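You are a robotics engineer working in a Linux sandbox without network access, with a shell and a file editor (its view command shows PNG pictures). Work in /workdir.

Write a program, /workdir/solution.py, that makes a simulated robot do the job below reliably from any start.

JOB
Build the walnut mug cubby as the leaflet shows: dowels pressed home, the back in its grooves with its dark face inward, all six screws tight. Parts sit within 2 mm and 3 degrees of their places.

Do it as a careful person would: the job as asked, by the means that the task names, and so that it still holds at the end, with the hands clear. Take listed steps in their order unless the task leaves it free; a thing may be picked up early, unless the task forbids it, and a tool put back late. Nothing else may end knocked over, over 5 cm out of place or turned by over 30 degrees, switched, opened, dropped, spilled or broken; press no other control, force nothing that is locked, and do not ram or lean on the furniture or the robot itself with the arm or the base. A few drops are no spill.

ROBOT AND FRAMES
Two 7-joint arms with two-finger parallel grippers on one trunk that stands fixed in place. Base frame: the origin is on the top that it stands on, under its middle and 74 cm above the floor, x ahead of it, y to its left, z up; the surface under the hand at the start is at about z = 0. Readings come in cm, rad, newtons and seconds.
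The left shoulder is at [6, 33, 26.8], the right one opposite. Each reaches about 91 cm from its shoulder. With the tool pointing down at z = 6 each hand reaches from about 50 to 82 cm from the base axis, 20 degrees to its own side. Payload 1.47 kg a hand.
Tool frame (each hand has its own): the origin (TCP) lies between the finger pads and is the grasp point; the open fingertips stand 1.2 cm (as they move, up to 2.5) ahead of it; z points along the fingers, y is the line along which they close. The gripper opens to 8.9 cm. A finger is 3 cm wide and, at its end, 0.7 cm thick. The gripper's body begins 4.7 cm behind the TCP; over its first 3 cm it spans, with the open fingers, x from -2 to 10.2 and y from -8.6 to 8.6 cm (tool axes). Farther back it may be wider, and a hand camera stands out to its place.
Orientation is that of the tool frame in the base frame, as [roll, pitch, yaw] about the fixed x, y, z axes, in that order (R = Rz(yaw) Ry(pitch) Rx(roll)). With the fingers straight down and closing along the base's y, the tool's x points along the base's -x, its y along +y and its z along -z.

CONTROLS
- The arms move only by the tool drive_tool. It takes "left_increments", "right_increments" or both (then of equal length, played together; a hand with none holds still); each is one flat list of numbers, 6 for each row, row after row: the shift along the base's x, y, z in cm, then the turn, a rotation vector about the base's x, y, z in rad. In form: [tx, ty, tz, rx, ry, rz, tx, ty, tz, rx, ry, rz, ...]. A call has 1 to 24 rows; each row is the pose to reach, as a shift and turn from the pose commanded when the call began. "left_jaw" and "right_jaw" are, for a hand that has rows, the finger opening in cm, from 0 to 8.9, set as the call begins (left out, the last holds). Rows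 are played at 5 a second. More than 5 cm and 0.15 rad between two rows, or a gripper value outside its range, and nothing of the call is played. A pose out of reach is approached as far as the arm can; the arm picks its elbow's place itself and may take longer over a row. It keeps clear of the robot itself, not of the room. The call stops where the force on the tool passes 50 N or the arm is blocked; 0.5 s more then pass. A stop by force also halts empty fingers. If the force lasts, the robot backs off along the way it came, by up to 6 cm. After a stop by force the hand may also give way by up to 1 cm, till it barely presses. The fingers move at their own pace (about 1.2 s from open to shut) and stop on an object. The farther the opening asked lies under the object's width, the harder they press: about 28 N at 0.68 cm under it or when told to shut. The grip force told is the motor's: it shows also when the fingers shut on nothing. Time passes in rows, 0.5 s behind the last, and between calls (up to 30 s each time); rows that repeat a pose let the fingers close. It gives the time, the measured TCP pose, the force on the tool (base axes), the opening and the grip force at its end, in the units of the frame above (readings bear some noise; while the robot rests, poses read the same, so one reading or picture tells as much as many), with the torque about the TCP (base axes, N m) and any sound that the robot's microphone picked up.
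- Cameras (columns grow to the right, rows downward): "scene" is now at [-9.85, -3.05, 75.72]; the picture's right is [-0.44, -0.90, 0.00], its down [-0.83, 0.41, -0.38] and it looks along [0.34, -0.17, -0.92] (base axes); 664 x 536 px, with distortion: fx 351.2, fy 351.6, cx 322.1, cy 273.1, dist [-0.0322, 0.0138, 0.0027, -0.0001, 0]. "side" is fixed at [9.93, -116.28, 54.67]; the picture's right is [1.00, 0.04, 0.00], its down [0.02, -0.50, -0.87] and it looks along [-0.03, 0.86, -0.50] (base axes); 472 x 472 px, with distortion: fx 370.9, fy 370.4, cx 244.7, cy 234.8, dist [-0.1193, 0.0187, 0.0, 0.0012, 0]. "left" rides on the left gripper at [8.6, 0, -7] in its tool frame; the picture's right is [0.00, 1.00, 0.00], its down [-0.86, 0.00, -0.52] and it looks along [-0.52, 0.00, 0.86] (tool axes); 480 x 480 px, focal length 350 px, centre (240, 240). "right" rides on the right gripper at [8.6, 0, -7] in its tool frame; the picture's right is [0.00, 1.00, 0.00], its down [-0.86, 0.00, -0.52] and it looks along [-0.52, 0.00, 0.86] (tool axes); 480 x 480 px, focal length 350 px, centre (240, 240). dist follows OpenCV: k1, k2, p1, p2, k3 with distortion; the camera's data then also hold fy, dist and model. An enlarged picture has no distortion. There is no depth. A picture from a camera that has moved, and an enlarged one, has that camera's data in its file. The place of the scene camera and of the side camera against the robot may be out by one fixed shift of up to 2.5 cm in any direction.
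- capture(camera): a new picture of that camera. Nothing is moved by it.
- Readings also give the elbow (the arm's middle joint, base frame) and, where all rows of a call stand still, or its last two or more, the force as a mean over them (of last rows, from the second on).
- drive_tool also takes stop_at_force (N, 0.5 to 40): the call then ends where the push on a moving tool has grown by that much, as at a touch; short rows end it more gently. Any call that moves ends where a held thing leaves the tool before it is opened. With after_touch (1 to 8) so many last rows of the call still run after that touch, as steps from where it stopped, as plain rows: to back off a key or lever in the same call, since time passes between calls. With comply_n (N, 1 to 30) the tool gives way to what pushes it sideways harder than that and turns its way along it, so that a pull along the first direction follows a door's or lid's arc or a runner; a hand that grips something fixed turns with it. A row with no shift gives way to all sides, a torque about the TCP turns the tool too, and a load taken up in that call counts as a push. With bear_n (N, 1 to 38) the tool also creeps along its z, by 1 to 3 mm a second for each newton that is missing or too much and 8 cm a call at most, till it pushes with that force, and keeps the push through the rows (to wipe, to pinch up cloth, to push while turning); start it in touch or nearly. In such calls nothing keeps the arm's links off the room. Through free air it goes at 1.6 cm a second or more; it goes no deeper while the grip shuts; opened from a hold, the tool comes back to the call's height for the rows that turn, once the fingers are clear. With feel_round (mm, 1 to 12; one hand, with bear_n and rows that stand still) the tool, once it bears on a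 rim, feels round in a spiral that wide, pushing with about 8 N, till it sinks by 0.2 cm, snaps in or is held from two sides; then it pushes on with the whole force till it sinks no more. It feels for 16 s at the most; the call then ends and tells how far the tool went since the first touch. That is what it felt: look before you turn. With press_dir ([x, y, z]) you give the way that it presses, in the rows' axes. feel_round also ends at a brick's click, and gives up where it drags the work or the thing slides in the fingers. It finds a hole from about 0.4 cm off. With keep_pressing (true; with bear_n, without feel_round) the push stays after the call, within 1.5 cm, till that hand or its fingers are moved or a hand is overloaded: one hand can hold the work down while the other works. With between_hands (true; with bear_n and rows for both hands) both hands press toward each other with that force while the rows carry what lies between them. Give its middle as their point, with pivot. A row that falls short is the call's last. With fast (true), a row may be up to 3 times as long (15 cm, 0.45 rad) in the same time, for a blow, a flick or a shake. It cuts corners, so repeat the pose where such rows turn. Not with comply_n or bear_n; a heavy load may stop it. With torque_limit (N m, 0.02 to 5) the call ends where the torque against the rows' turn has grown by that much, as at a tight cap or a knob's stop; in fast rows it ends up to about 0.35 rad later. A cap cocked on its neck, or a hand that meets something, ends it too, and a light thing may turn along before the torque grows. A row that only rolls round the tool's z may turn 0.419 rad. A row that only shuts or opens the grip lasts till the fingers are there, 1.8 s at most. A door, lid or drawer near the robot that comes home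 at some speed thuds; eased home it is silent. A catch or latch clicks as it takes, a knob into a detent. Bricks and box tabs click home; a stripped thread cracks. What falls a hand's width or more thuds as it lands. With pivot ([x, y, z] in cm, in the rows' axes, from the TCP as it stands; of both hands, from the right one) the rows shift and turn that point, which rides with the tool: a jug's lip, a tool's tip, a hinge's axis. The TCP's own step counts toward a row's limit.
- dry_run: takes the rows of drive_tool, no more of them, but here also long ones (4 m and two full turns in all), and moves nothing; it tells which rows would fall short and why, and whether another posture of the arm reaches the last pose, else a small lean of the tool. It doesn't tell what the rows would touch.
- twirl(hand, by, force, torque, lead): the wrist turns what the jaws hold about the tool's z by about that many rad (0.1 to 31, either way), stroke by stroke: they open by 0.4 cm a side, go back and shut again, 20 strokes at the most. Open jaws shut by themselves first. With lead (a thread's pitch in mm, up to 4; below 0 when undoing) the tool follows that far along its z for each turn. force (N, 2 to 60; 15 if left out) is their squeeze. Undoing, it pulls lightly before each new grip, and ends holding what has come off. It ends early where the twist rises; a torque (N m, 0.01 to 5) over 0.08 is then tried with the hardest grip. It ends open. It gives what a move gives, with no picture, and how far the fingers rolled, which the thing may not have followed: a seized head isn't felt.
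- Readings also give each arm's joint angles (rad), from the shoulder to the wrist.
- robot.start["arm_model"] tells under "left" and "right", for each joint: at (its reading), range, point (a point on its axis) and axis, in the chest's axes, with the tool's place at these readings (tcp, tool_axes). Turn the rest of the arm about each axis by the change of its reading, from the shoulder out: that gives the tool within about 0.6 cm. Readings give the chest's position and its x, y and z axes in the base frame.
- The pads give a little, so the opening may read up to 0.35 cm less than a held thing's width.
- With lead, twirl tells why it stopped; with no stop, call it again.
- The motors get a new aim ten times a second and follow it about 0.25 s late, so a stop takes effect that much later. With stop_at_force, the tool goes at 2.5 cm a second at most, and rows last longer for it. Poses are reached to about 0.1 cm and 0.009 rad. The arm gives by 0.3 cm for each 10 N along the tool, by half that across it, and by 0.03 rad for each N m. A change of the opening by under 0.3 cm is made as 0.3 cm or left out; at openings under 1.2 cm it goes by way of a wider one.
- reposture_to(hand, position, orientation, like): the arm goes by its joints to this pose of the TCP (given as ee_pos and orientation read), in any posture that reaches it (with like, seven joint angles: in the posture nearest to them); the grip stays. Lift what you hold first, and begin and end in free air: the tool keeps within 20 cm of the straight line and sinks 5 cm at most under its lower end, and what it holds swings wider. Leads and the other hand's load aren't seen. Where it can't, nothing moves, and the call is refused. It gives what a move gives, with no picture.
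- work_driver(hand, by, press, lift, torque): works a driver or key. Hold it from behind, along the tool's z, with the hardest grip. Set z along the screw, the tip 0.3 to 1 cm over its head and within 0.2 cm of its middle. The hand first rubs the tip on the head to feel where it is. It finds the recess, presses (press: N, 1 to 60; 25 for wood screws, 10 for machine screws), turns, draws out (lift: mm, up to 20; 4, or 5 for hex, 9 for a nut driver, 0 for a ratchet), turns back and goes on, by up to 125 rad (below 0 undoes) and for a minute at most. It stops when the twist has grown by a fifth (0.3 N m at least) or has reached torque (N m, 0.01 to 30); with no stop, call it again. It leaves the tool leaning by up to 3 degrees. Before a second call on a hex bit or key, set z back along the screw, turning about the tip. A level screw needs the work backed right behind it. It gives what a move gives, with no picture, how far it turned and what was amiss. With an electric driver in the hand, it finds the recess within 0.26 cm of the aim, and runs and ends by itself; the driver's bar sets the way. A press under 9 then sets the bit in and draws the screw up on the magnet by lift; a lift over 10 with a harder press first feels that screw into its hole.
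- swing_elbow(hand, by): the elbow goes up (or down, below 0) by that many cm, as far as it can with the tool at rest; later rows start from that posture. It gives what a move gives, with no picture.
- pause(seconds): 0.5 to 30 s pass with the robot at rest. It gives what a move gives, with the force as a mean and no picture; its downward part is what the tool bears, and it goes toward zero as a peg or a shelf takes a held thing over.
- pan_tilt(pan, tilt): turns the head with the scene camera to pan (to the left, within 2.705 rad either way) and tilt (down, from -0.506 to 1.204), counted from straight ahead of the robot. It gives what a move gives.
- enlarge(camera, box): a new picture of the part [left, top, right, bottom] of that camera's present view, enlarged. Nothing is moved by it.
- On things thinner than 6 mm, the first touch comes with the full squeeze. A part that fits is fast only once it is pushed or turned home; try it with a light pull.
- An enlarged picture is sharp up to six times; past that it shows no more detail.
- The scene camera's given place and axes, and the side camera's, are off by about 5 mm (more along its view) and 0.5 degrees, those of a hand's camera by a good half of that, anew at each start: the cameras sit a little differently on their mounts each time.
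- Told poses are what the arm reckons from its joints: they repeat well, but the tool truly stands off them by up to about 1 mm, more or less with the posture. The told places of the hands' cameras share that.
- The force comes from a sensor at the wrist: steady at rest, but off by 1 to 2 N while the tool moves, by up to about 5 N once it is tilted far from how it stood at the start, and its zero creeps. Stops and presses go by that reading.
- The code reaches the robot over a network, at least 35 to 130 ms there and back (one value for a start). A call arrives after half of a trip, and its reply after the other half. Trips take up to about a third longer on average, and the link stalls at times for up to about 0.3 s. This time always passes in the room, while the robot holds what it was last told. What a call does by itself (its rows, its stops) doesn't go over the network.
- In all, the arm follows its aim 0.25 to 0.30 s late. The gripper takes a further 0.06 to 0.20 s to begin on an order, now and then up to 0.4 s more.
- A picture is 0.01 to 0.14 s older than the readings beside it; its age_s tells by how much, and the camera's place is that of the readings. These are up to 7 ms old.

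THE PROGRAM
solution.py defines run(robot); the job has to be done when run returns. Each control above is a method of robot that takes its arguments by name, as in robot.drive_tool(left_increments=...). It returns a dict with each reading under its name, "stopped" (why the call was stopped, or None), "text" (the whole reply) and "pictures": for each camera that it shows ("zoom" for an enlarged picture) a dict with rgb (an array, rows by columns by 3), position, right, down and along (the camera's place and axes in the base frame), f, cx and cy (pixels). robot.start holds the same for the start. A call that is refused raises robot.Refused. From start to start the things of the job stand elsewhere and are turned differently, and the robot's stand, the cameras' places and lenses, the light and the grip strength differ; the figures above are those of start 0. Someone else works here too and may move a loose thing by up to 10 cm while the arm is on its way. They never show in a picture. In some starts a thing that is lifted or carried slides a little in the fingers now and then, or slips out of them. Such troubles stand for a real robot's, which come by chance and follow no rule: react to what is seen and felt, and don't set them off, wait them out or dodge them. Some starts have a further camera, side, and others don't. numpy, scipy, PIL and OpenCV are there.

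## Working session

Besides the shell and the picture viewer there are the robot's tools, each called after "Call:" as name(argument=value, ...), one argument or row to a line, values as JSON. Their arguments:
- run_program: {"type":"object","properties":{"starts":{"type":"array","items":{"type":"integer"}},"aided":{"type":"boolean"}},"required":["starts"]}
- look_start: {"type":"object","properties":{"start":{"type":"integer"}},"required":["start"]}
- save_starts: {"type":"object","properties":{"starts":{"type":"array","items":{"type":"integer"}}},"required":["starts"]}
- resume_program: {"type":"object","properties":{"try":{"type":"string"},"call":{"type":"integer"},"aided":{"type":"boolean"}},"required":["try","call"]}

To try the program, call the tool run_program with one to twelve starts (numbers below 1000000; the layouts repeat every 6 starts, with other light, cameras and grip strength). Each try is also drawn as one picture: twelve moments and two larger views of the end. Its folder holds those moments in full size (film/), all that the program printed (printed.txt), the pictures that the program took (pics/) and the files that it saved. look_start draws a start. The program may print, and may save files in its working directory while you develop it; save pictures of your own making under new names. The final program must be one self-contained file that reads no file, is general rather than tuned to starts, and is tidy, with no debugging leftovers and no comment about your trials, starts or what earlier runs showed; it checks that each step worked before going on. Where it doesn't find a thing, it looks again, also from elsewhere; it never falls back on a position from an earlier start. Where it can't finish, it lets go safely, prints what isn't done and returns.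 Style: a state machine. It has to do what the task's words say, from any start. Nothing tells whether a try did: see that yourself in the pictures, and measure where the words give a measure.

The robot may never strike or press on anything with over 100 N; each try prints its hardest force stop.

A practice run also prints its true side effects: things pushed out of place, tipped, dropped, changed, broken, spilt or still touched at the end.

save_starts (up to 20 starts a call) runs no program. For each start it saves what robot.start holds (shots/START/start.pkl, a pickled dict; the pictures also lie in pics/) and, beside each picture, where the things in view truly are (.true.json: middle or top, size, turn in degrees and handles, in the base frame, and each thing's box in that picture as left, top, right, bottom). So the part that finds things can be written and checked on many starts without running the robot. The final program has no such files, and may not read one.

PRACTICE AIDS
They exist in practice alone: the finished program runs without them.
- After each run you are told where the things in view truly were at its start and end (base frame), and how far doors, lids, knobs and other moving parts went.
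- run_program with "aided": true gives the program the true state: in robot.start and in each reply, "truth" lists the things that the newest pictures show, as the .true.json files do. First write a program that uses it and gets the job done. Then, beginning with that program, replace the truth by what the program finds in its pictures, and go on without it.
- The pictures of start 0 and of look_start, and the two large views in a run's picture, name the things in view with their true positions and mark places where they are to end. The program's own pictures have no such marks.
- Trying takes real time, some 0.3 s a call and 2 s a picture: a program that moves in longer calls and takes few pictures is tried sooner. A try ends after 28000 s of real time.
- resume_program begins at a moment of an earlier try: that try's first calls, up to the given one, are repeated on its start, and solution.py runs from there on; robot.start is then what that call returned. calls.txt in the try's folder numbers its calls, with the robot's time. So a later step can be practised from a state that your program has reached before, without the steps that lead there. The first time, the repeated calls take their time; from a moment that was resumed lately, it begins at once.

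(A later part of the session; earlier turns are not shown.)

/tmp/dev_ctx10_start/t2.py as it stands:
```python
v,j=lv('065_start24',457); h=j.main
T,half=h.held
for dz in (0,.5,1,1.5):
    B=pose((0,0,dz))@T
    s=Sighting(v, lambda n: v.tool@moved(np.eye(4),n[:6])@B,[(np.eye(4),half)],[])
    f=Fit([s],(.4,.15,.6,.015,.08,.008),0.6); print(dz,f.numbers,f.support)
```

```bash
cd /workdir/dev; sed -n 1,420p d_job.py
```

```text
# ---------------------------------------------------------------- the job

class Job(Table):
    """The job's states. Each does one step, checks it and gives the next one; after a Trouble it is tried again."""

    TRIES = 6

    def __init__(self, robot):
        super().__init__(robot)
        self.dowels, self.screws = [], []
        self.part = self.pin = self.hole = self.spot = self.lost = None
        self.holster = self.driver = self.screw_on = self.worked = self.stalled = None
        self.bit_error = np.zeros(3)
        self.visits, self.tries, self.pending, self.checked = Counter(), 0, self.calibrate, ["bottom"]

    @property
    def again(self):
        return self.tries > 1

    @property
    def nearby(self):
        """No shift for the first two tries, and after those a small one, which is another one each time."""
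        return pose(0.16 * (0 * X, 0 * X, X, -X, Y, -Y)[(self.tries - 1) % 6])

    def enter(self, state):
        """Counts the tries at a state since the last progress, and gives up after too many."""
        key = state.__name__, len(self.built), len(self.filled)
        self.visits[key] += 1
        self.tries = self.visits[key]
        return state if self.tries <= self.TRIES else self.give_up

    def next_step(self):
        """Chooses the leaflet's next step."""
        self.checked = list(self.built)
        for self.part in PLACE:
            for self.hole in HOLES.get(self.part, ()):
                if self.hole not in self.filled:
                    return self.fetch_dowel
            if self.part not in self.built:
                return self.fetch_board
        for self.hole in SCREW_HOLES:
            if self.hole not in self.filled:
                return self.fetch_screw if self.main.held else self.fetch_driver
        return self.return_driver if self.main.held else self.finish

    # getting ready

    def survey(self):
        """Both hands look over the whole table from above."""
        cell = self.cell
        left, right = cell.hands
        cell.boxes["unseen"] = [(pose((45, 0, 10)), (30, 100, 10)), (pose((50, 0, 13.5)), (25, 100, 13.5))]
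        for hand in cell.hands:
            hand.jaw(WIDE_OPEN)
            hand.follow([shifted(hand.T, max(40 - hand.T[2, 3], 0) * Z)], 4.5)
        pictures = {left: [], right: []}
        for x, step in ((30, 0), (38, 14), (24, -14)):
            for hand, y in ((left, 66), (right, -2), (right, -34), (right, -66), (left, 34)):
                y = np.clip(y + step, -70, 70)
                hand.travel(viewpoint((x, y, 60), (x, y, 0), X))
                pictures[hand].append(hand.look().picture)
            for hand in cell.hands:
                hand.table_colour = table_colour([hand.view(picture) for picture in pictures[hand]])
            views = [hand.view(picture) for hand in cell.hands for picture in pictures[hand]]
            for thing in SEARCH:
                if thing not in self.place and (thing != "block" or "driver" in self.place):
                    self.search(thing, views, self.place["driver"][:3, 3] if thing == "block" else None, 8.0)
            if len(self.place) == len(SEARCH):
                break
        else:
            raise Trouble("not found: " + ", ".join(thing for thing in SEARCH if thing not in self.place))
        del cell.boxes["unseen"]
        self.main, self.far = (left, right) if self.place["cubby"][1, 3] > 0 else (right, left)
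        self.park(self.far)
        return self.square_up

    def square_up(self):
        """Slides the bottom to the building site under the shut fingertips."""
        hand = self.far if self.main.held else self.main
        for tolerance in np.linspace(0.6, 1.7, 12):
            self.find("cubby")
            spots, misses = self.off_site()
            log("site", self.building_site(), "cubby", self.place["cubby"], misses)
            if misses.max() < tolerance:
                return self.pending
            spot = spots[0] if misses[0] > 2.0 else spots[np.argmax(misses)]
            start, goal = apply(self.place["cubby"], spot), apply(self.building_site(), spot)
            if hand is self.far:
                self.park(self.main)
            inward = unit((hand.base - start) * (1, 1, 0))
            presses = [aimed(start + 0.6 * Z, lean * inward - Z, turn(heading * Z) @ inward) @ pose((0, 0, -TIP))
                       for lean in (0.2, 0.35, 0.6) for heading in rad((180, 90, -90))]
            ways = [[shifted(press, 4 * Z), press, shifted(press, goal - start)] for press in presses]
            hand.jaw(0)
            above, press, end = ways[hand.choose(ways)]
            hand.travel(above, press, end)
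            hand.line(shifted(press, Z))
            if hand.touch(shifted(press, -0.9 * Z), 4):
                hand.drive([hand.aim] * 4 + between(hand.aim, shifted(hand.aim, goal - start), 0.6, 0.1)[:20],
                           bear_n=14, press_dir=floats(-Z))
            hand.rise(6)
            hand.jaw(WIDE_OPEN)
            if hand is self.far:
                self.park(hand)
        raise Trouble("the bottom doesn't come to lie where it can be worked on")

    def calibrate(self):
        """Finds how the main hand's camera sits on its mount, from looks at the bottom from several sides."""
        hand, T, views = self.main, self.place["cubby"], []
        for eye, up in (((0, 0, 36), X), ((13, 0, 30), X), ((3, 17, 30), Y), ((3, -17, 30), -Y)):
            hand.travel(viewpoint(apply(T, eye), apply(T, (0, 0, THICK)), up))
            views.append(hand.look())

        def camera(k):
            return lambda n: shifted(views[k].told @ moved(np.eye(4), n[3:9]), n[9 + 3 * k:12 + 3 * k])

        sightings = [sighting for k, view in enumerate(views) for sighting in self.sightings("cubby", view, camera(k))]
        fit = Fit(sightings, (1, 1, 0.05, *[0.3] * 3, *[0.006] * 3, *[0.04] * 3 * len(views)), 1.0)
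        log("calibration", fit.numbers[:9], fit.supports, fit.doubt[:9])
        if min(fit.supports[::2]) < 0.5:
            return self.square_up
        hand.camera_error = moved(np.eye(4), fit.numbers[3:9])
        self.note("cubby", T @ flat(*fit.numbers[:3]))
        return self.sort_pins

    def sort_pins(self):
        """Tells the screws in the stand from the dowels by their colour."""
        self.find("stand")
        heads = apply(self.place["stand"], [(*pin, SCREW_HEAD) for pin in PINS])
        view = self.main.look(heads)
        redness = sample(view.red, view.project(heads))
        order = np.argsort(redness)
        log("pins", redness)
        if redness[order[6]] - redness[order[5]] < 0.04:
            raise Trouble("the screws can't be told from the dowels")
        self.screws, self.dowels = [PINS[k] for k in order[:6]], [PINS[k] for k in order[6:]]
        return self.next_step()

    # pressing and feeling with the shut fingertips

    def press_home(self, spot, R, force, sway=None):
        """Presses down on a spot, rocking along `sway`; tells whether it went home."""
        hand, home = self.main, pose(spot, R) @ pose((0, 0, -TIP))
        hand.line(shifted(home, 2.6 * Z))
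        hand.jaw(0)
        rest, stalls = hand.force, 0
        hand.touch(shifted(home, -0.3 * Z), 3, 0.3)
        for _ in range(20):
            before, push = hand.T[2, 3], hand.force - rest
            goal = shifted(hand.aim, np.r_[0.035 * push[:2], -np.clip(0.025 * (force + 2 - push[2]), -0.3, 0.6)])
            rows, firm = between(hand.aim, goal, 0.25, 0.1), push[2] > 0.8 * force
            if firm and sway is not None:
                rows += [shifted(goal, np.sin(k * np.pi / 4) * sway) for k in range(1, 17)] + [goal]
            stopped = hand.drive(rows)
            height = hand.T[2, 3] - home[2, 3]
            log("   press", hand.force - rest, "height", height, stopped)
            stalls += firm and hand.T[2, 3] > before - 0.04
            if stopped or height < -0.42 or stalls > (height > 0.05) * 2:
                break
        log("pressed", height, hand.force - rest, stopped)
        hand.line(shifted(home, 3.5 * Z), 1.0)
        return -0.75 < height < 0.12

    def upright_at(self, point):
        """The tool's pose with the shut fingertips on a point of the cubby."""
        T = self.place["cubby"]
        return aimed(apply(T, point), -Z, T[:3, 0]) @ pose((0, 0, -TIP))

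    def height_at(self, point, force, start=1.5):
        """How far above a point of the cubby the shut fingertips meet something, pushing with this force."""
        hand, home = self.main, self.upright_at(point)
        hand.jaw(0)
        hand.travel(shifted(home, (start + 3) * Z), home)
        hand.line(shifted(home, start * Z))
        hand.touch(shifted(home, -0.8 * Z), force, 0.2)
        height = hand.T[2, 3] - home[2, 3]
        log("height", point, height)
        hand.line(shifted(home, (start + 3) * Z))
        return height

    # the dowels

    def fetch_dowel(self):
        hand, stand = self.main, self.place["stand"]
        self.pin = pin = min(self.dowels, key=lambda pin: np.linalg.norm(apply(stand, (*pin, 0)) - hand.base))
        headings = [heading + twist for twist in rad((0, 15, -15)) for heading in self.outward("stand", pin, 4)]
        hand.jaw(1.9)
        grip, _ = self.approach("stand", [flat(*pin, h, DOWEL_TOP - DOWEL / 2) @ DOWEL_GRIP for h in headings], 6)
        hand.line(drawn_back(grip, 1.8))
        hand.touch(grip, 5)
        if hand.T[2, 3] > grip[2, 3] + 0.35 or not hand.grasp(2 * DOWEL_HALF[0]):
            hand.jaw(1.9)
            hand.line(drawn_back(grip, 6))
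            raise Trouble("the fingers don't get the dowel")
        hand.carry(inverse(hand.T) @ grip @ inverse(DOWEL_GRIP), DOWEL_HALF)
        self.dowels.remove(pin)
        hand.follow([shifted(hand.aim, 2.1 * Z), drawn_back(shifted(hand.aim, 2.1 * Z), 4)], 1.0)
        return self.set_dowel

    def set_dowel(self):
        """Feels for the hole with light touches, and puts the dowel in as far as the fingers can push it."""
        hand, hole = self.main, self.hole
        rims = [flat(*hole[:2], heading, THICK + DOWEL / 2) @ inverse(hand.held[0])
                for heading in self.outward("cubby", hole, 12)]
        rim, _ = self.approach("cubby", rims, 4)
        aside = shifted(rim, 1.2 * self.place["cubby"][:3, 0])
        hand.line(shifted(aside, 1.3 * Z))
        hanging = hand.weigh()
        hand.touch(shifted(aside, -0.9 * Z), 4, 0.15)
        face = hand.T[2, 3]
        log("face", face - rim[2, 3])
        for offset in SPIRAL:
            hand.rise(face + 0.5 - hand.aim[2, 3])
            hand.poise(shifted(rim, (*offset, face + 0.5 - rim[2, 3])), apply(hand.held[0], -DOWEL / 2 * Z))
            hand.touch(shifted(hand.aim, -1.4 * Z), 4, 0.15)
            log("probe", offset, (hand.T - rim)[:2, 3], face - hand.T[2, 3])
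            if hand.T[2, 3] < face - 0.3 or self.sticks(hanging):
                break
        else:
            hand.rise(4, 1.0)
            raise Trouble("the dowel doesn't find its hole")
        hand.touch(shifted(hand.aim, (face - 1.4 - hand.T[2, 3]) * Z), 11, 0.1)
        log("pushed", face - hand.T[2, 3])
        self.spot = inverse(self.place["cubby"]) @ pose((*(hand.T @ hand.held[0])[:2, 3], DOWEL_HOME), hand.aim[:3, :3])
        hand.release(2.0)
        hand.rise(2.5)
        return self.press_dowel

    def press_dowel(self):
        if self.again:
            self.approach("cubby", [self.spot @ pose((0, 0, -TIP))], 6)
        spot = self.place["cubby"] @ self.spot
        if not self.press_home(spot[:3, 3], spot[:3, :3], 34 if self.again else 27):
            raise Trouble("the dowel isn't home")
        self.filled.append(self.hole)
        return self.next_step()

    # boards in the hands

    def fetch_board(self):
        hand, part = self.main, self.part
        thickness = 2 * min(HALF[part])
        self.find("rack")
        hand.jaw(thickness + 1.6)
        _, view = self.approach("rack", [in_rack(part) @ RACK_GRIP[part]], 12)
        grip = self.locate_in_rack(part, view) @ RACK_GRIP[part]
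        hand.line(shifted(grip, 5 * Z))
        hand.touch(grip, 6)
        log("at board", hand.T[:3, 3] - grip[:3, 3])
        if hand.T[2, 3] > grip[2, 3] + 0.7 or not hand.grasp(thickness):
            hand.jaw(thickness + 1.6)
            hand.rise(8)
            raise Trouble(f"the fingers don't get the {part}")
        hand.carry(pose(apply(inverse(hand.T), grip[:3, 3]) * (1, 0, 1)) @ inverse(RACK_GRIP[part]), HALF[part])
        self.racked.remove(part)
        self.note("rack")
        return self.lift_board

    def lift_board(self):
        hand = self.main
        others = max(corners(*box)[:, 2].max() for box in self.shapes("rack"))
        for height, pace in ((RACK_FLOOR + 5, 1.0), (others + 6, 2.0)):
            lowest = corners(*self.loads()[0])[:, 2].min()
            hand.rise(max(height - lowest, 0), pace)
        return {"back": self.start_back, "top": self.pass_top}.get(self.part, self.pass_foot)

    def meeting(self, x, y, heading):
        """A board's pose in the air between the arms, lying flat with its z toward the main arm's side."""
        side = self.main.side
        along, across = (np.array([np.cos(a), side * np.sin(a), 0]) for a in (rad(heading), rad(heading + 90)))
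        return pose((x, y * side, 42), np.c_[across, np.cross(along, across), along])

    def hand_over(self, giver, meetings, grip):
        """The giver holds the board at one of the meetings, and the other hand takes it there by this grip."""
        taker = giver.other
        if giver.held:
            if self.again:
                self.park(taker)
            holds = [T @ inverse(giver.held[0]) for T in meetings]
            hold = holds[giver.choose([[T, drawn_back(T, 8)] for T in holds])]
            giver.travel(hold, drawn_back(hold, 8))
            T = giver.T @ giver.held[0] @ grip
            taker.jaw(4.5)
            taker.travel(shifted(drawn_back(T, 8), 7 * Z), drawn_back(T, 8), T)
            views = [taker.look()]
            self.measure_held(giver, views)
            taker.line(drawn_back(giver.T @ giver.held[0] @ grip, 8))
            self.measure_held(giver, views + [taker.look()])
            board, half = giver.T @ giver.held[0], giver.held[1]
            T = board @ grip
            taker.line(drawn_back(T, 5))
            taker.touch(T, 6)
            log("took", apply(inverse(T), taker.T[:3, 3]), taker.force)
            if np.linalg.norm((taker.T - T)[:3, 3]) > 0.8 or not taker.grasp(THICK):
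                taker.jaw(4.5)
                taker.line(drawn_back(T, 8))
                raise Trouble(f"the {taker.name} hand doesn't get the {self.part}")
            taker.carry(inverse(taker.T) @ board, half)
            giver.release(4.5)
        giver.line(drawn_back(giver.aim, 8))

    # the sides and the divider

    def pass_foot(self):
        self.hand_over(self.main, [self.meeting(43, 0, 75), self.meeting(43, -8, 60)], FOOT_GRIP)
        return self.pass_head

    def pass_head(self):
        self.hand_over(self.far, [self.meeting(43, 0, 90), self.meeting(43, -8, 90)], HEAD_GRIP)
        return self.set_upright

    def set_upright(self):
        """Sets a side or the divider on its dowels, and lets go only once it is stuck on them."""
        hand, part, seat = self.main, self.part, pose(PLACE[self.part])
        self.park(self.far)
        aside = np.array((2.2, 4 * hand.side, 0) if part == "divider" else (0, 5 * np.sign(seat[1, 3]), 0))
        hovers = [shifted(seat, share * aside) @ inverse(hand.held[0]) for share in (1, 0.8, 0.6, 0.4)]
        _, view = self.approach("cubby", hovers, 4.0)
        self.measure_held(hand, [view, hand.look(apply(hand.T @ hand.held[0], np.array(HALF[part]) * (1, 0, -1)), 4)])
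        on_dowels = self.place["cubby"] @ shifted(seat, (DOWEL_HOME - THICK) * Z) @ inverse(hand.held[0])

        def sink(x, y):
            T = shifted(on_dowels, self.place["cubby"][:3, :2] @ (x, y))
            hand.line(shifted(T, 1.2 * Z))
            hand.line(shifted(T, 0.5 * Z))
            hand.touch(shifted(T, -1.9 * Z), 9, 0.12)
            depth = T[2, 3] - hand.T[2, 3]
            log("sink", x, y, depth)
            return depth

        hanging = hand.weigh()
        beside_holes = sink(1.0, 0)
        for offset in ((0, 0), (0.13, 0), (-0.13, 0), (0, 0.12), (0, -0.12), (0.26, 0), (-0.26, 0)):
            if abs(beside_holes) > 0.6:
                break
            hand.rise(0.8)
            deep = sink(*offset) > beside_holes + 0.11
            hand.touch(shifted(hand.aim, -1.6 * Z), 16, 0.12)
            log("second touch", on_dowels[:3, 3] - hand.T[:3, 3])
            deep = deep and on_dowels[2, 3] - hand.T[2, 3] > beside_holes + 0.36
            if deep or self.sticks(hanging):
                hand.release(4)
                self.add_part(part)
                return self.press_upright
        hand.rise(4, 0.5)
        raise Trouble(f"the {part} doesn't go onto its dowels")

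    def sticks(self, hanging):
        """Whether a light pull finds more than the force with which the part hung free; if so, it is pushed back."""
        hand = self.main
        hand.drive([shifted(hand.aim, 0.3 * Z)])
        pull = hanging - hand.weigh()
        log("pull", pull, hand.T[2, 3] - hand.aim[2, 3])
        return pull > 1.3 and hand.touch(shifted(hand.aim, -1.6 * Z), 16, 0.12)

    def press_upright(self):
        hand, middle = self.main, (0, PLACE[self.part][1], UPPER)
        hand.rise(max(UPPER + TIP + 3 - hand.T[2, 3], 0))
        if self.again:
            self.approach("cubby", [inverse(self.place["cubby"]) @ self.upright_at(middle)], 8)
        T = self.place["cubby"]
        if not self.press_home(apply(T, middle), self.upright_at(middle)[:3, :3], 36, 0.6 * T[:3, 0]):
            raise Trouble(f"the {self.part} isn't home")
        self.find("cubby")
        return self.next_step()

    # the back

    def measure_back(self, reach=0.8):
        """How deep the back's left and right corner lie in their grooves."""
        _, y, z = HALF["back"]
        back = self.measure_over(self.main, (0.5, 0.03, 1, 0.003, 0.08, 0.003), reach)
        return UPPER - apply(back, [(0, y, -z), (0, -y, -z)])[:, 2]

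    def back_at(self, lead, x, y, z, tilt):
        """The tool's pose with the back's leading corner this far from its groove's mouth, and the other one higher."""
        corner = pose((PLACE["back"][0] + x, lead * (HALF["back"][1] + y), UPPER + z), turn(-lead * tilt * X))
        middle = corner @ pose((0, -lead * HALF["back"][1], HALF["back"][2]))
        return self.place["cubby"] @ middle @ inverse(self.main.held[0])

    def start_back(self):
        """Works the back's lower corners into the grooves, one after the other."""
        hand = self.main
        if self.again:
            hand.rise(max(self.back_at(1, 0, 0, 6, 0)[2, 3] - hand.T[2, 3], 0), 0.5)
            self.park(self.far)
            self.find("cubby")
        hand.travel(self.back_at(1, 0, 0, 6, 0), self.back_at(1, 0, 0, -14, 0))
        self.watch(self.far, (6.5, 0, 22), [((-14, -8, 44), -X), ((-12, -8, 40), -X)])
        sway = 0.33 * self.place["cubby"][:3, 0]
        for k, x in enumerate((0, 0, 0, 0.1, -0.1, 0.1, -0.1, 0, 0.2, -0.2)):
            lead = (1, -1)[k // 2 % 2]
            self.measure_back(3.0)
            hand.line(self.back_at(lead, x, -0.25, 1.0, 0.03))
            self.measure_back()
            hand.line(self.back_at(lead, x, -0.25, 0.3, 0.03))
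            hand.wiggle(self.back_at(lead, x, -0.25, -0.6, 0.035), sway)
            if self.measure_back()[(1 - lead) // 2] > 0.3:
                hand.follow([self.back_at(lead, x, 0.25, -0.6, 0.03)], 0.15)
                for z, tilt in ((-0.75, 0.024), (-0.85, 0.016), (-1.0, 0.009)):
                    hand.wiggle(self.back_at(lead, x, 0.25, z, tilt), sway)
                if self.measure_back(1.5).min() > 0.25:
                    return self.lower_back
            hand.rise(2.5, 0.5)
        raise Trouble("the back doesn't find its grooves")

    def lower_back(self):
        """Leads the back down its grooves as far as the fingers clear the divider, and lets it slide home."""
        hand = self.main
        self.park(self.far)
        low = self.back_at(1, 0, 0, -14, 0)
        low = shifted(low, (UPPER + TIP + 0.2 - low[2, 3]) * Z)
        for goal in (self.back_at(1, 0, 0, -3, 0), self.back_at(1, 0, 0, -8, 0), low):
            if goal[2, 3] < hand.T[2, 3]:
                hand.touch(goal, 12)
                log("lowering", hand.T[2, 3] - goal[2, 3], hand.force)
        if hand.T[2, 3] > low[2, 3] + 3:
            return self.start_back
```

```bash
cd /workdir/dev; sed -n 420,815p d_job.py
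```

```text
            return self.start_back
        hand.release(1.2)
        self.add_part("back")
        return self.seat_back

    def seat_back(self):
        """Presses the back's upper edge down on both sides of the divider."""
        hand, (x, _, z) = self.main, np.add(PLACE["back"], (0, 0, HALF["back"][2]))
        hand.rise(max(z + TIP + 9 - hand.T[2, 3], 0))
        if self.again:
            self.find("cubby")
        heights = [self.height_at((x, y, z), 16 if self.again else 8, 6.5) for y in (8, -8)]
        if max(heights) > 0.1 or min(heights) < -0.7:
            raise Trouble("the back isn't home")
        return self.next_step()

    # the top

    def pass_top(self):
        """Hands the top over, aslant by its front edge, so that the far hand reaches its place with it."""
        side, yaw = self.main.side, yaw_of(self.place["cubby"])
        options = [(y, rad(heading) - side * yaw) for y in (-9.3, -11.5) for heading in (59, 56, 63)]
        grips = [aimed((-7.1, y * side, 0), (np.cos(slant), side * np.sin(slant), 0), -X) for y, slant in options]
        best = self.far.choose([self.top_way(grip) for grip in grips], 2.0, alone=True)
        log("top grip", best, options[best])
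        meetings = [flat(x, y * side, side * (rad(heading) - options[best][1]), 44)
                    for x, y, heading in ((38, 0, 110), (36, 8, 115))]
        self.hand_over(self.main, meetings, grips[best])
        return self.turn_top

    def turn_top(self):
        self.park(self.main)
        for posture in WRIST_TURN:
            self.far.take_posture(posture)
        return self.lay_top

    def top_at(self, x, y, z):
        return self.place["cubby"] @ pose(np.add(PLACE["top"], (x, y, z))) @ inverse(self.far.held[0])

    def measure_top(self):
        """How far the held top is off its place; the cubby is taken as known, as the top hides it."""
        return difference(pose(PLACE["top"]), self.measure_over(self.far, TOP_SPREAD, 0.5, (1e-4,) * 3))

    def way_out(self, T):
        """The far hand's way from the top's front edge into free air."""
        return [shifted(drawn_back(T, 6.5), by) for by in ((0, 0, 0), (0, 0, 7), (3, -5 * self.main.side, 11))]

    def top_way(self, grip):
        """The far hand's way to the top's place with this grip, and out again."""
        above = ((-2.5, -3 * self.main.side, 4), (0, 0, 2), (0, 0, 0))
        way = [self.place["cubby"] @ pose(np.add(PLACE["top"], by)) @ grip for by in above]
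        return way + self.way_out(way[-1])

    def lay_top(self):
        """Lays the top on the back's edge and slides it on until its groove drops over that."""
        hand = self.far
        if self.again:
            hand.rise(max(self.top_at(0, 0, 4)[2, 3] - hand.T[2, 3], 0), 0.5)
            hand.take_posture(WRIST_TURN[-1])
            self.find("cubby")
            self.park(self.main)
        hand.travel(*self.top_way(inverse(hand.held[0])))
        self.watch(self.main, (0, -1, UPPER), [((4, 2, 55), X), ((4, 4, 55), Y)])
        self.measure_over(hand, TOP_SPREAD, 3.0)
        for z in (2.0, 1.0):
            hand.line(self.top_at(-0.45, 0, z))
            self.measure_top()
        axes = self.place["cubby"][:3, :3]
        hand.touch(self.top_at(-0.45, 0, 0.05), 9, 0.15)
        off = self.measure_top()
        for goal, twist in ((0.2, 0), (-0.35, 0), (0.3, 0.004), (-0.4, -0.004), (0.45, 0), (-0.5, 0.008),
                            (0.5, -0.008), (-0.5, 0)):
            T = turned(hand.aim, (twist - off[5]) * Z, apply(self.place["cubby"], PLACE["top"]))
            hand.touch(shifted(T, axes @ (goal - off[0], -off[1], 0)), 11, 0.1)
            off = self.measure_top()
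            if off[2] < 0.3 and abs(off[4]) < 0.011:
                break
        else:
            raise Trouble("the top's groove doesn't go over the back")
        for _ in range(4):
            if abs(off[1]) < 0.05:
                break
            hand.drive([shifted(hand.aim, axes @ (0, -off[1], 0))] * 3)
            off = self.measure_top()
        hand.release(3.2)
        self.add_part("top")
        return self.leave_top

    def leave_top(self):
        hand = self.far
        if not self.again:
            for T, pace in zip(self.way_out(hand.aim), (0.8, 3, 3)):
                hand.line(T, pace)
        self.park(hand)
        return self.true_top

    def push_flush(self, point, direction):
        """Pushes the top with the side of the shut fingers until these also meet the upright under it."""
        hand, T = self.main, self.place["cubby"]
        direction = T[:3, :3] @ direction
        options = [aimed(apply(T, point) - 1.55 * direction, -Z, s * direction) for s in (-1, 1)]
        ways = [[shifted(flush, 6 * Z - 2 * direction), shifted(flush, -2 * direction), shifted(flush, 0.5 * direction)]
                for flush in options]
        above, beside, beyond = ways[hand.choose(ways)]
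        hand.jaw(0)
        hand.travel(above, beside, beyond)
        if not hand.touch(beside, 5):
            hand.touch(beyond, 5, 0.1)
        hand.line(beside, 1.0)
        hand.line(above)

    def true_top(self):
        """Checks that the top lies flush and down on the uprights, and nudges it where it doesn't."""
        self.main.jaw(WIDE_OPEN)
        if self.again:
            self.find("cubby")
        x, y, yaw = self.measure_laid_top()
        pushes = [((7.5 * np.sign(off), end, TOP), -np.sign(off) * X)
                  for end in (16.2, -16.2) for off in [x - yaw * end] if abs(off) > 0.16 + 0.02 * self.tries]
        pushes += [((0, 17 * np.sign(y), TOP), -np.sign(y) * Y)] * bool(abs(y) > 0.1 + 0.02 * self.tries)
        for point, direction in pushes:
            self.push_flush(point, direction)
        if pushes or self.height_at((4.5, 0, TOP), 12) > 0.12:
            return self.true_top
        return self.next_step()

    # the screws

    def fetch_driver(self):
        """Takes the driver from above, along the way it leans in its hole."""
        hand = self.main
        self.find("block")
        hand.jaw(6.5)
        self.find_driver()
        T = self.place["driver"]
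        if self.holster is None:
            self.holster = inverse(self.place["block"]) @ T
        top, foot = apply(T, DRIVER_TOP * Z), apply(self.place["block"] @ self.holster, BLOCK_TOP / 2 * Z)
        grip = aimed(top, foot - top, T[:3, 0]) @ pose(DRIVER_HOLD * Z)
        hand.travel(drawn_back(grip, 8), grip, shifted(grip, 21 * Z))
        hand.touch(grip, 6)
        if hand.T[2, 3] < grip[2, 3] + 0.5 and hand.grasp(4.2):
            standing = pose((hand.T[2, 3] - DRIVER_TIP) * Z)
            self.driver = self.see_driver(standing, 0.2, 0.002)
            if self.driver is not None:
                self.bit_error = (standing - self.driver)[2, 3] * Z
                log("bit at", self.driver, self.bit_error)
                del self.place["driver"], self.cell.boxes["driver"]
                self.carry_driver(False)
                return self.lift_driver
        hand.jaw(6.5)
        hand.rise(8)
        raise Trouble("the fingers don't get the driver")

    def lift_driver(self):
        hand = self.main
        for height, pace in ((12, 1.0), (21, 3.0)):
            hand.rise(max(height - apply(hand.T, self.tip)[2], 0), pace)
        return self.next_step()

    @property
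    def bit(self):
        """The pose of the driver's bit in the tool's frame."""
        return shifted(self.driver, self.bit_error)

    @property
    def tip(self):
        return self.bit[:3, 3]

    def carry_driver(self, screw_on):
        hand, self.screw_on = self.main, screw_on
        hand.carry(self.driver @ DRIVER_BODY[0], DRIVER_BODY[1])
        balls = ((9, 2.5), (6, 1), (4, 1), (2, 1), (0.5 - SCREW * screw_on, 0.5))
        hand.load = np.r_[hand.load, [(*apply(self.bit, -back * Z), radius) for back, radius in balls]]

    def see_driver(self, expected, shift, tilt):
        waist = apply(self.main.T @ expected, [(2.1, -2.1, -12.5), (2.1, 2.1, -12.5)])
        return driver_pose(self.main.look(), self.main.look(waist), expected, shift, tilt)

    def look_at_bit(self, *points):
        """Sees how the driver lies in the fingers, and whether a screw hangs on it; gives a close view."""
        driver = self.see_driver(self.driver, 0.001, 0.03)
        if driver is None:
            raise Trouble("the driver isn't seen in the hand")
        self.driver = driver
        view = self.main.look([*apply(self.main.T @ self.bit, [-5 * Z, 0 * Z]), *points], 2.2)
        offset = hanging_screw(view, self.bit)
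        if offset is not None:
            self.bit_error = self.bit_error + offset
        log("bit at", self.driver, self.bit_error, offset is not None)
        self.carry_driver(offset is not None)
        return view

    def bit_over(self, thing, point, above, headings=None, roll=0.0):
        """Takes the bit over a point of a thing; gives the pose that the bit is to have there, and a view of both."""
        bit = self.bit
        options = [flat(*point[:2], heading, point[2]) @ aimed((0, 0, 0), -Z, X) @ inverse(bit)
                   for heading in headings or self.outward(thing, point, 8)]
        T, _ = self.approach(thing, options, above, roll)
        return T @ bit, self.look_at_bit(apply(self.place[thing], point))

    def bit_to(self, T, above):
        self.main.poise(shifted(T, above * Z) @ inverse(self.bit), self.tip)

    def lower_bit(self, height, force, pace):
        """Lowers the bit's tip to this height or to a touch; gives the height that it has then."""
        hand = self.main
        hand.touch(shifted(hand.aim, (height - apply(hand.T, self.tip)[2]) * Z), force, pace)
        return apply(hand.T, self.tip)[2]

    def work_driver(self, **options):
        """Lets the driver work, notes how and where it ended and draws it straight up."""
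        hand = self.main
        self.stalled = bool(self.cell.call("work_driver", hand=hand.name, **options)["stopped"])
        hand.aim = self.worked = hand.T
        log("worked", self.cell.reply["stopped"], "bit at", apply(hand.T, self.tip), "yaw", yaw_of(hand.T), hand.q)
        hand.rise(5, 1.0)

    def fetch_screw(self):
        """Draws a screw out of the stand on the bit's magnet; a driver that has shifted much is first gripped anew."""
        slide, tilt = self.tip[2] + DRIVER_HOLD - DRIVER_LENGTH, np.linalg.norm(turn_vector(self.bit[:3, :3]))
        if not -0.4 < slide < 1.3 or tilt > 0.04:
            return self.return_driver
        self.screws.insert(0, self.screws.pop())
        head = (*self.screws[0], SCREW_HEAD)
        T, view = self.bit_over("stand", head, 3.5 + SCREW * self.again, roll=SEEKING_TURN)
        if self.screw_on:
            self.screws.append(self.screws.pop(0))
            return self.drive_screw
        offset = screw_head(view, apply(self.place["stand"], head))
        if offset is None:
            raise Trouble("the screw isn't seen in the stand")
        self.bit_to(shifted(T, offset) @ self.nearby, 0.55)
        self.work_driver(by=1.0, press=6, lift=20)
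        self.look_at_bit()
        if self.screw_on or not self.stalled:
            self.carry_driver(True)
            return self.drive_screw
        return self.return_driver if self.tries == 3 else self.fetch_screw

    def drive_screw(self):
        """Feels the hanging screw into its hole and drives it home."""
        hand = self.main
        T, _ = self.bit_over("cubby", np.add(self.hole, (0, 0, SCREW - RECESS)), 4)
        if not self.screw_on:
            return self.screw_dropped()
        self.bit_to(T @ self.nearby, 0.5)
        depth = T[2, 3] - self.lower_bit(T[2, 3] - 2.3, 4, 0.12)
        log("sunk", depth, hand.force, T[:3, 3] - apply(hand.T, self.tip))
        if depth < 0.55:
            hand.rise(4, 0.5)
            raise Trouble("the screw doesn't find its hole")
        self.work_driver(by=60.0, press=25, lift=4)
        return self.check_screw

    def screw_dropped(self):
        print("A screw is missing from the bit.")
        return self.fetch_screw

    def check_screw(self):
        """A screw is tight when the driver came to a stand with it and its head lies flush in the top."""
        hole = apply(self.place["cubby"], self.hole)
        view = self.look_at_bit(hole)
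        if self.screw_on:
            return self.drive_screw
        ended, height = apply(self.worked, self.tip)[2] - TOP, head_height(view, hole)
        log("head", height, "ended", ended, (hole - apply(self.worked, self.tip)) @ self.worked[:3, :3])
        home = self.stalled and ended < 0.3
        if not home or height is None or height > 0.4:
            T, view = self.bit_over("cubby", self.hole, 8)
            height = head_height(view, T[:3, 3])
            log("head again", height)
            if height is None:
                return self.screw_dropped()
            if not home or height > 0.4:
                self.bit_to(T, height + 1)
                self.lower_bit(TOP - RECESS, 4, 0.15)
                self.main.rise(0.7)
                self.work_driver(by=60.0, press=30, lift=4)
                return self.check_screw
        del self.screws[0]
        self.filled.append(self.hole)
        return self.next_step()

    def return_driver(self):
        """Stands the driver in its hole in the block."""
        hand, hole = self.main, np.r_[self.holster[:2, 3], BLOCK_TOP]
        T, view = self.bit_over("block", hole, 14, [yaw_of(self.holster)])
        if self.screw_on:
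            return self.drive_screw
        self.bit_to(T, 4)
        view = self.look_at_bit(T[:3, 3])
        off = spot_offset(view, T[:3, 3], BLOCK_HOLE, view.grey)
        T = T if off is None else shifted(T, off)
        self.bit_to(T @ self.nearby, 1)
        height = self.lower_bit(DRIVER_TIP - 0.4, 6, 0.4)
        log("holstered", height - DRIVER_TIP, T[:3, 3] - apply(hand.T, self.tip), hand.force)
        if height > DRIVER_TIP + 1:
            hand.rise(14)
            raise Trouble("the driver doesn't go into its hole")
        hand.release(6.5)
        self.driver = None
        self.note("driver", flat(*T[:2, 3], yaw_of(T)))
        hand.rise(9)
        self.find_driver()
        return self.next_step()

    # the end

    def finish(self):
        self.main.jaw(WIDE_OPEN)
        self.park(self.main)
        print("The cubby is built.")

    def recover(self, state, trouble):
        """Gives the state to go on with after a step did not work out."""
        print(f"{state.__name__}: {trouble}")
        log("TROUBLE", state.__name__, trouble, self.cell.reply["stopped"])
        if state == self.give_up:
            return None
        if isinstance(trouble, Astray):
            self.pending = state
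            return self.square_up
        if state == self.square_up and self.again:  # the bottom is worked on where it lies
            return self.pending
        if isinstance(trouble, Lost):
            self.lost = trouble
            return self.trace_lost
        return state

    def trace_lost(self):
        """Goes on with a thing that slipped out over its old place or its new one; the next state checks it there."""
        def over(thing, point):
            return np.linalg.norm((apply(self.place[thing], point) - self.lost.spot)[:2]) < 1.5

        if self.lost.hand is self.main:
            self.main.rise(6)
        if "top" in self.built:
            self.driver = None
            if over("block", self.holster[:3, 3]):
                self.note("driver", self.place["block"] @ self.holster)
                return self.fetch_driver
        elif self.hole not in self.filled:
            if over("stand", (*self.pin, 0)):
                self.dowels.append(self.pin)
                return self.fetch_dowel
            if over("cubby", self.hole):
                self.spot = pose((*self.hole[:2], DOWEL_HOME), (inverse(self.place["cubby"]) @ self.main.aim)[:3, :3])
                return self.press_dowel
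        elif over("rack", in_rack(self.part)[:3, 3]):
            self.racked.append(self.part)
            self.note("rack")
            return self.fetch_board
        elif over("cubby", PLACE[self.part]):
            self.add_part(self.part)
            return {"back": self.seat_back, "top": self.leave_top}.get(self.part, self.press_upright)
        return self.give_up

    def set_down(self, hand):
        """Lays what a hand holds on a free part of the table."""
        ends, ways = sorted(self.place[thing][1, 3] for thing in ("rack", "block")), []
        for pitch in rad((35, 60, 90)):
            for spot in [(x, y, 0) for y in np.linspace(*ends, 7) for x in (20, 34, 48)]:
                away = unit(spot - hand.base)
                T = aimed(spot, np.cos(pitch) * away - np.sin(pitch) * Z, np.cross(Z, away))
                T = shifted(T, (hand.load[:, 3] - apply(T, hand.load[:, :3])[:, 2]).max() * Z)
                ways.append([shifted(T, 2 * Z), T, drawn_back(T, 7)])
        above, low, out = ways[hand.choose(ways)]
        hand.travel(above, low, out)
        hand.touch(shifted(low, -Z), 4)
        hand.release(WIDE_OPEN)
        hand.line(out)

    def give_up(self):
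        """Puts down what the hands hold, takes them clear and tells what is left to do."""
        for hand in self.cell.hands:
            steps = [self.return_driver] * bool(hand.held and self.driver is not None)
            for step in steps + [lambda: hand.held and self.set_down(hand), lambda: self.park(hand)]:
                try:
                    step()
                except (Trouble, self.cell.robot.Refused) as trouble:
                    print(f"While letting go: {trouble}")
        counts = [sum(hole not in self.filled for hole in holes) for holes in (sum(HOLES.values(), []), SCREW_HOLES)]
        parts = ", ".join(part for part in PLACE if part not in self.checked) or "none"
        print(f"Not done: {counts[0]} dowels and {counts[1]} screws; boards not in place: {parts}.")


def run(robot):
    job = Job(robot)
    state = job.survey
    while state:
        state = job.enter(state)
        try:
            state = state()
        except (Trouble, robot.Refused) as trouble:
            state = job.recover(state, trouble)
```

```bash
cd /workdir/dev; cat off.py; cat t.sh; cat t2.py | head -40; grep -n "held" ../runs/081_start107/log.txt | head -30
```

```text
import glob, sys
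class Fake:
    class Refused(Exception): pass
    def __init__(s, n=1): s.start = pickle.load(open(f'/workdir/shots/{n}/start.pkl', 'rb'))
def log(*a): print(' '.join(fmt(v) for v in a))
def lv(run, call):
    run = glob.glob(f'/workdir/runs/{run}*')[0]
    a, blob = pickle.load(open(f'{run}/v/{call:04d}.pkl', 'rb')); j = JOB[0] = Job(Fake()); j.cell.reply = thaw(j, blob)['reply']
    return View(*a), j
def ls(run): return [int(f[-8:-4]) for f in sorted(glob.glob(glob.glob(f'/workdir/runs/{run}*')[0] + '/v/*.pkl'))]
def big(v, S=2): return cv2.resize(np.asarray(v.picture['rgb']), None, fx=S, fy=S, interpolation=cv2.INTER_CUBIC)
def draw(sightings, numbers, S=2):
    ims = {}
    for s in sightings:
        im = ims.setdefault(id(s.view), big(s.view, S))
        ok = np.abs(s.misfit(numbers)) < np.maximum(.05, .8 * s.scale)
        for p, o in zip(s.view.pixels(s.in_camera(numbers, s.points)), ok):
            cv2.circle(im, tuple(int(v) for v in p * S), 1, (0, 255, 0) if o else (255, 0, 0), -1)
    return list(ims.values())
def wire(im, v, boxes, S=2, col=(0, 255, 255)):
    for T, half in boxes:
        P = v.project(corners(T, half)) * S
        for i in range(8):
            for b in (1, 2, 4):
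                if not i & b: cv2.line(im, tuple(int(x * 8 - 4) for x in P[i]), tuple(int(x * 8 - 4) for x in P[i | b]), col, 1, cv2.LINE_AA, 3)
    return im
def show(ims, cols=2, scale=1.0):
    H = max(i.shape[0] for i in ims); W = max(i.shape[1] for i in ims)
    m = np.zeros((H * ((len(ims) + cols - 1) // cols), W * cols, 3), 'u1')
    for k, i in enumerate(ims):
        if i.ndim == 2: i = np.dstack([np.clip(i * 255., 0, 255).astype('u1')] * 3)
        m[k // cols * H:k // cols * H + i.shape[0], k % cols * W:k % cols * W + i.shape[1]] = i
    Image.fromarray(cv2.resize(m, None, fx=scale, fy=scale, interpolation=cv2.INTER_AREA)).save('/workdir/pics/m.png')
LAY = {0: dict(rack=(27,12.8,8.4), block=(31,-70,0), stand=(5.6,-68.9,-29), leaflet=(50.6,-36.3,7)),
 1: dict(rack=(27.3,68.3,5), block=(31,-10,0), stand=(9.95,-5.6,-5), leaflet=(58.1,22.5,-9)),
 2: dict(rack=(20,67,10), block=(31,-15,0), stand=(10.4,-15.2,37), leaflet=(51.7,23.5,9)),
 3: dict(rack=(28.4,66.5,9), block=(31,-10,0), stand=(12.1,.2,23), leaflet=(48.5,24.2,9)),
 4: dict(rack=(22.5,65.6,8), block=(31,-10,0), stand=(11.2,-6,-14), leaflet=(57.5,38.6,-3)),
 5: dict(rack=(25.6,68.7,17), block=(31,-10,0), stand=(14.2,-10.1,8), leaflet=(54.7,22.4,-16))}
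def put(h, T=None, q=None):
    if q is None: q = h.rate([T])[0]
    T = h.arm.forward(q); r = h.cell.reply; n = h.name
    r[n + '_ee_pos'] = list(T[:3, 3]); r[n + '_orientation'] = to_angles(T); r[n + '_joint angles'] = list(q); h.aim = T
def layout(k, built=('bottom', 'left side', 'right side', 'divider', 'back')):
    j = JOB[0] = Job(Fake(k)); j.cell.reply = dict(j.cell.reply); L = LAY[k]
    j.main, j.far = j.cell.hands[::-1] if k == 0 else j.cell.hands
    j.built = list(built); j.racked = [p for p in SLOT if p not in built]
    for t, (x, y, a) in L.items(): j.note(t, flat(x, y, rad(a)))
    j.note('driver', j.place['block'] @ pose((0, -4.2, 0)))
    j.note('cubby', j.building_site())
    for h in j.cell.hands:
        j.cell.reply[h.name + '_opening'] = 3.0
        q = h.arm.postures(aimed(h.base + (-12, 41 * h.side, 47), -Z, (-12, 41 * h.side, 0))); put(h, q=q[np.argmin(np.abs(q[:, 2]) + .1 * np.abs(q[:, 6]))])
    return j
def lst(run, name, k=0):
    f = sorted(glob.glob(glob.glob(f'/workdir/runs/{run}*')[0] + f'/s/*{name}*.pkl'))[k]
    j = JOB[0] = Job(Fake()); j.cell.reply = thaw(j, open(f, 'rb').read())['reply']; return j
#!/bin/bash
cd /workdir/dev; cat a_core.py kit.py b_vision.py c_table.py d_job.py model.py xp.py off.py "${1:-t2.py}" > t.py; shift; python3 t.py "$@"
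j=lst('081_start110','lay_top',2); h=j.far; m=j.main
way=j.top_way(inverse(h.held[0]))
for dy in (8,4,0,-4,-8):
    away=np.array((24,dy*m.side,47)); put(m,aimed(m.base+away,-Z,away))
    q,c=h.rate(way)
    Q=np.concatenate([np.linspace(a,b,15) for a,b in zip(WRIST_TURN,WRIST_TURN[1:])])
    try: n=len(h.path(q,(4,))) if np.isfinite(c) else None
    except Trouble: n='none'
    print(dy,m.q.round(2),round(c,2),'turn gap',h.clearance(Q).min().round(1),n)
print('usual site')
j=lst('080_start103','lay_top',0); h=j.far; m=j.main
way=j.top_way(inverse(h.held[0]))
for dy in (8,4,0,-4,-8):
    away=np.array((24,dy*m.side,47)); put(m,aimed(m.base+away,-Z,away))
    q,c=h.rate(way)
    try: n=len(h.path(q,(4,))) if np.isfinite(c) else None
    except Trouble: n='none'
    print(dy,m.q.round(2),round(c,2),'turn gap',h.clearance(Q).min().round(1),n)
67:[255 394] held left 0 [-0.036 -0.113 -0.302  0.012  0.081 -0.009] share 0.377 0.377 doubt [0.232 0.082 0.261 0.006 0.016 0.005]
68:[255 394] held left 0 [ 0.023 -0.142 -0.756  0.01   0.075 -0.008] share 0.361 0.361 doubt [0.303 0.105 0.356 0.007 0.018 0.006]
69:[255 394] held left 0.2 [-0.15  -0.128 -0.434  0.014 -0.095 -0.007] share 0.361 0.341 doubt [0.343 0.105 0.407 0.008 0.03  0.006]
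70:[255 394] held left -0.2 [ 0.277 -0.162  2.142 -0.025  0.067 -0.009] share 0.406 0.376 doubt [0.222 0.079 0.04  0.003 0.004 0.005]
71:[255 394] held left 0.4 [-1.295 -0.099  3.335  0.014 -0.051 -0.004] share 0.174 0.156 doubt [0.193 0.074 0.099 0.008 0.012 0.005]
72:[255 394] held left -0.4 [ 1.187 -0.086  1.485 -0.011  0.048 -0.003] share 0.165 0.125 doubt [0.223 0.073 0.047 0.007 0.008 0.006]
73:[255 394] held left 0.6 [-0.688 -0.051  1.14  -0.002  0.007 -0.002] share 0.101 0.0794 doubt [0.62  0.111 0.493 0.012 0.033 0.007]
74:[255 394] held left -0.6 [-0.365  0.017  0.332 -0.003 -0.042  0.   ] share 0.16 0.151 doubt [0.693 0.122 0.408 0.014 0.03  0.008]
77:[265 418] held left 0 [ 0.008 -0.121 -0.157  0.012  0.08  -0.008] share 0.366 0.364 doubt [0.229 0.082 0.255 0.006 0.016 0.005]
78:[265 418] held left 0 [ 0.16  -0.163  0.905  0.009  0.073 -0.008] share 0.415 0.408 doubt [0.293 0.105 0.286 0.007 0.016 0.006]
79:[265 418] held left 0.2 [-0.352 -0.095 -0.802  0.02  -0.074 -0.006] share 0.336 0.361 doubt [0.317 0.105 0.368 0.008 0.024 0.006]
80:[265 418] held left -0.2 [ 0.365 -0.141  1.833 -0.031  0.023 -0.011] share 0.369 0.362 doubt [0.218 0.079 0.047 0.003 0.006 0.006]
81:[265 418] held left 0.4 [-1.46  -0.096  3.361  0.008 -0.037 -0.004] share 0.174 0.14 doubt [0.171 0.074 0.102 0.008 0.008 0.005]
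82:[265 418] held left -0.4 [ 1.128 -0.085  1.471 -0.018  0.062 -0.004] share 0.189 0.134 doubt [0.204 0.071 0.048 0.006 0.007 0.005]
83:[265 418] held left 0.6 [-0.479 -0.075  1.107  0.001  0.026 -0.003] share 0.0787 0.093 doubt [0.629 0.102 0.457 0.01  0.037 0.007]
84:[265 418] held left -0.6 [-0.595  0.044  0.537 -0.002 -0.028  0.001] share 0.157 0.157 doubt [0.217 0.085 0.195 0.013 0.013 0.007]
87:[275 442] held left 0 [-0.02  -0.105 -0.273  0.013  0.08  -0.008] share 0.364 0.355 doubt [0.228 0.082 0.249 0.006 0.015 0.005]
88:[275 442] held left 0 [-0.031 -0.116 -1.395  0.012  0.078 -0.007] share 0.339 0.348 doubt [0.296 0.105 0.381 0.007 0.018 0.006]
89:[275 442] held left 0.2 [-0.152 -0.105 -1.085  0.017 -0.099 -0.007] share 0.345 0.328 doubt [0.336 0.106 0.423 0.008 0.028 0.006]
90:[275 442] held left -0.2 [ 0.388 -0.15  -0.179 -0.014  0.109 -0.009] share 0.342 0.333 doubt [0.265 0.098 0.158 0.004 0.011 0.006]
91:[275 442] held left 0.4 [-1.209 -0.073  3.313  0.013 -0.055 -0.002] share 0.203 0.146 doubt [0.158 0.069 0.099 0.007 0.007 0.005]
92:[275 442] held left -0.4 [ 1.286 -0.084  1.466 -0.011  0.049 -0.003] share 0.181 0.144 doubt [0.212 0.07  0.048 0.006 0.007 0.005]
93:[275 442] held left 0.6 [-1.002 -0.09   1.279  0.003 -0.022 -0.003] share 0.118 0.11 doubt [0.384 0.09  0.281 0.009 0.03  0.007]
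94:[275 442] held left -0.6 [-0.567  0.046  0.637 -0.002 -0.042  0.001] share 0.194 0.156 doubt [0.259 0.089 0.2   0.014 0.016 0.007]
97:[285 465] held left 0 [-0.005 -0.132 -0.155  0.013  0.077 -0.008] share 0.35 0.35 doubt [0.231 0.082 0.256 0.006 0.015 0.005]
98:[285 465] held left 0 [ 0.12  -0.167  0.828  0.01   0.073 -0.008] share 0.403 0.403 doubt [0.279 0.097 0.261 0.007 0.016 0.006]
99:[285 465] held left 0.2 [-0.051 -0.134 -0.462  0.015 -0.11  -0.008] share 0.347 0.355 doubt [0.313 0.104 0.348 0.007 0.022 0.006]
100:[285 465] held left -0.2 [ 0.278 -0.166  2.064 -0.023  0.064 -0.009] share 0.376 0.331 doubt [0.221 0.079 0.042 0.003 0.005 0.006]
101:[285 465] held left 0.4 [-1.524 -0.11   3.342  0.009 -0.036 -0.004] share 0.165 0.14 doubt [0.198 0.077 0.104 0.008 0.013 0.005]
102:[285 465] held left -0.4 [ 1.147 -0.087  1.461 -0.01   0.055 -0.003] share 0.19 0.151 doubt [0.205 0.072 0.047 0.006 0.007 0.005]
```

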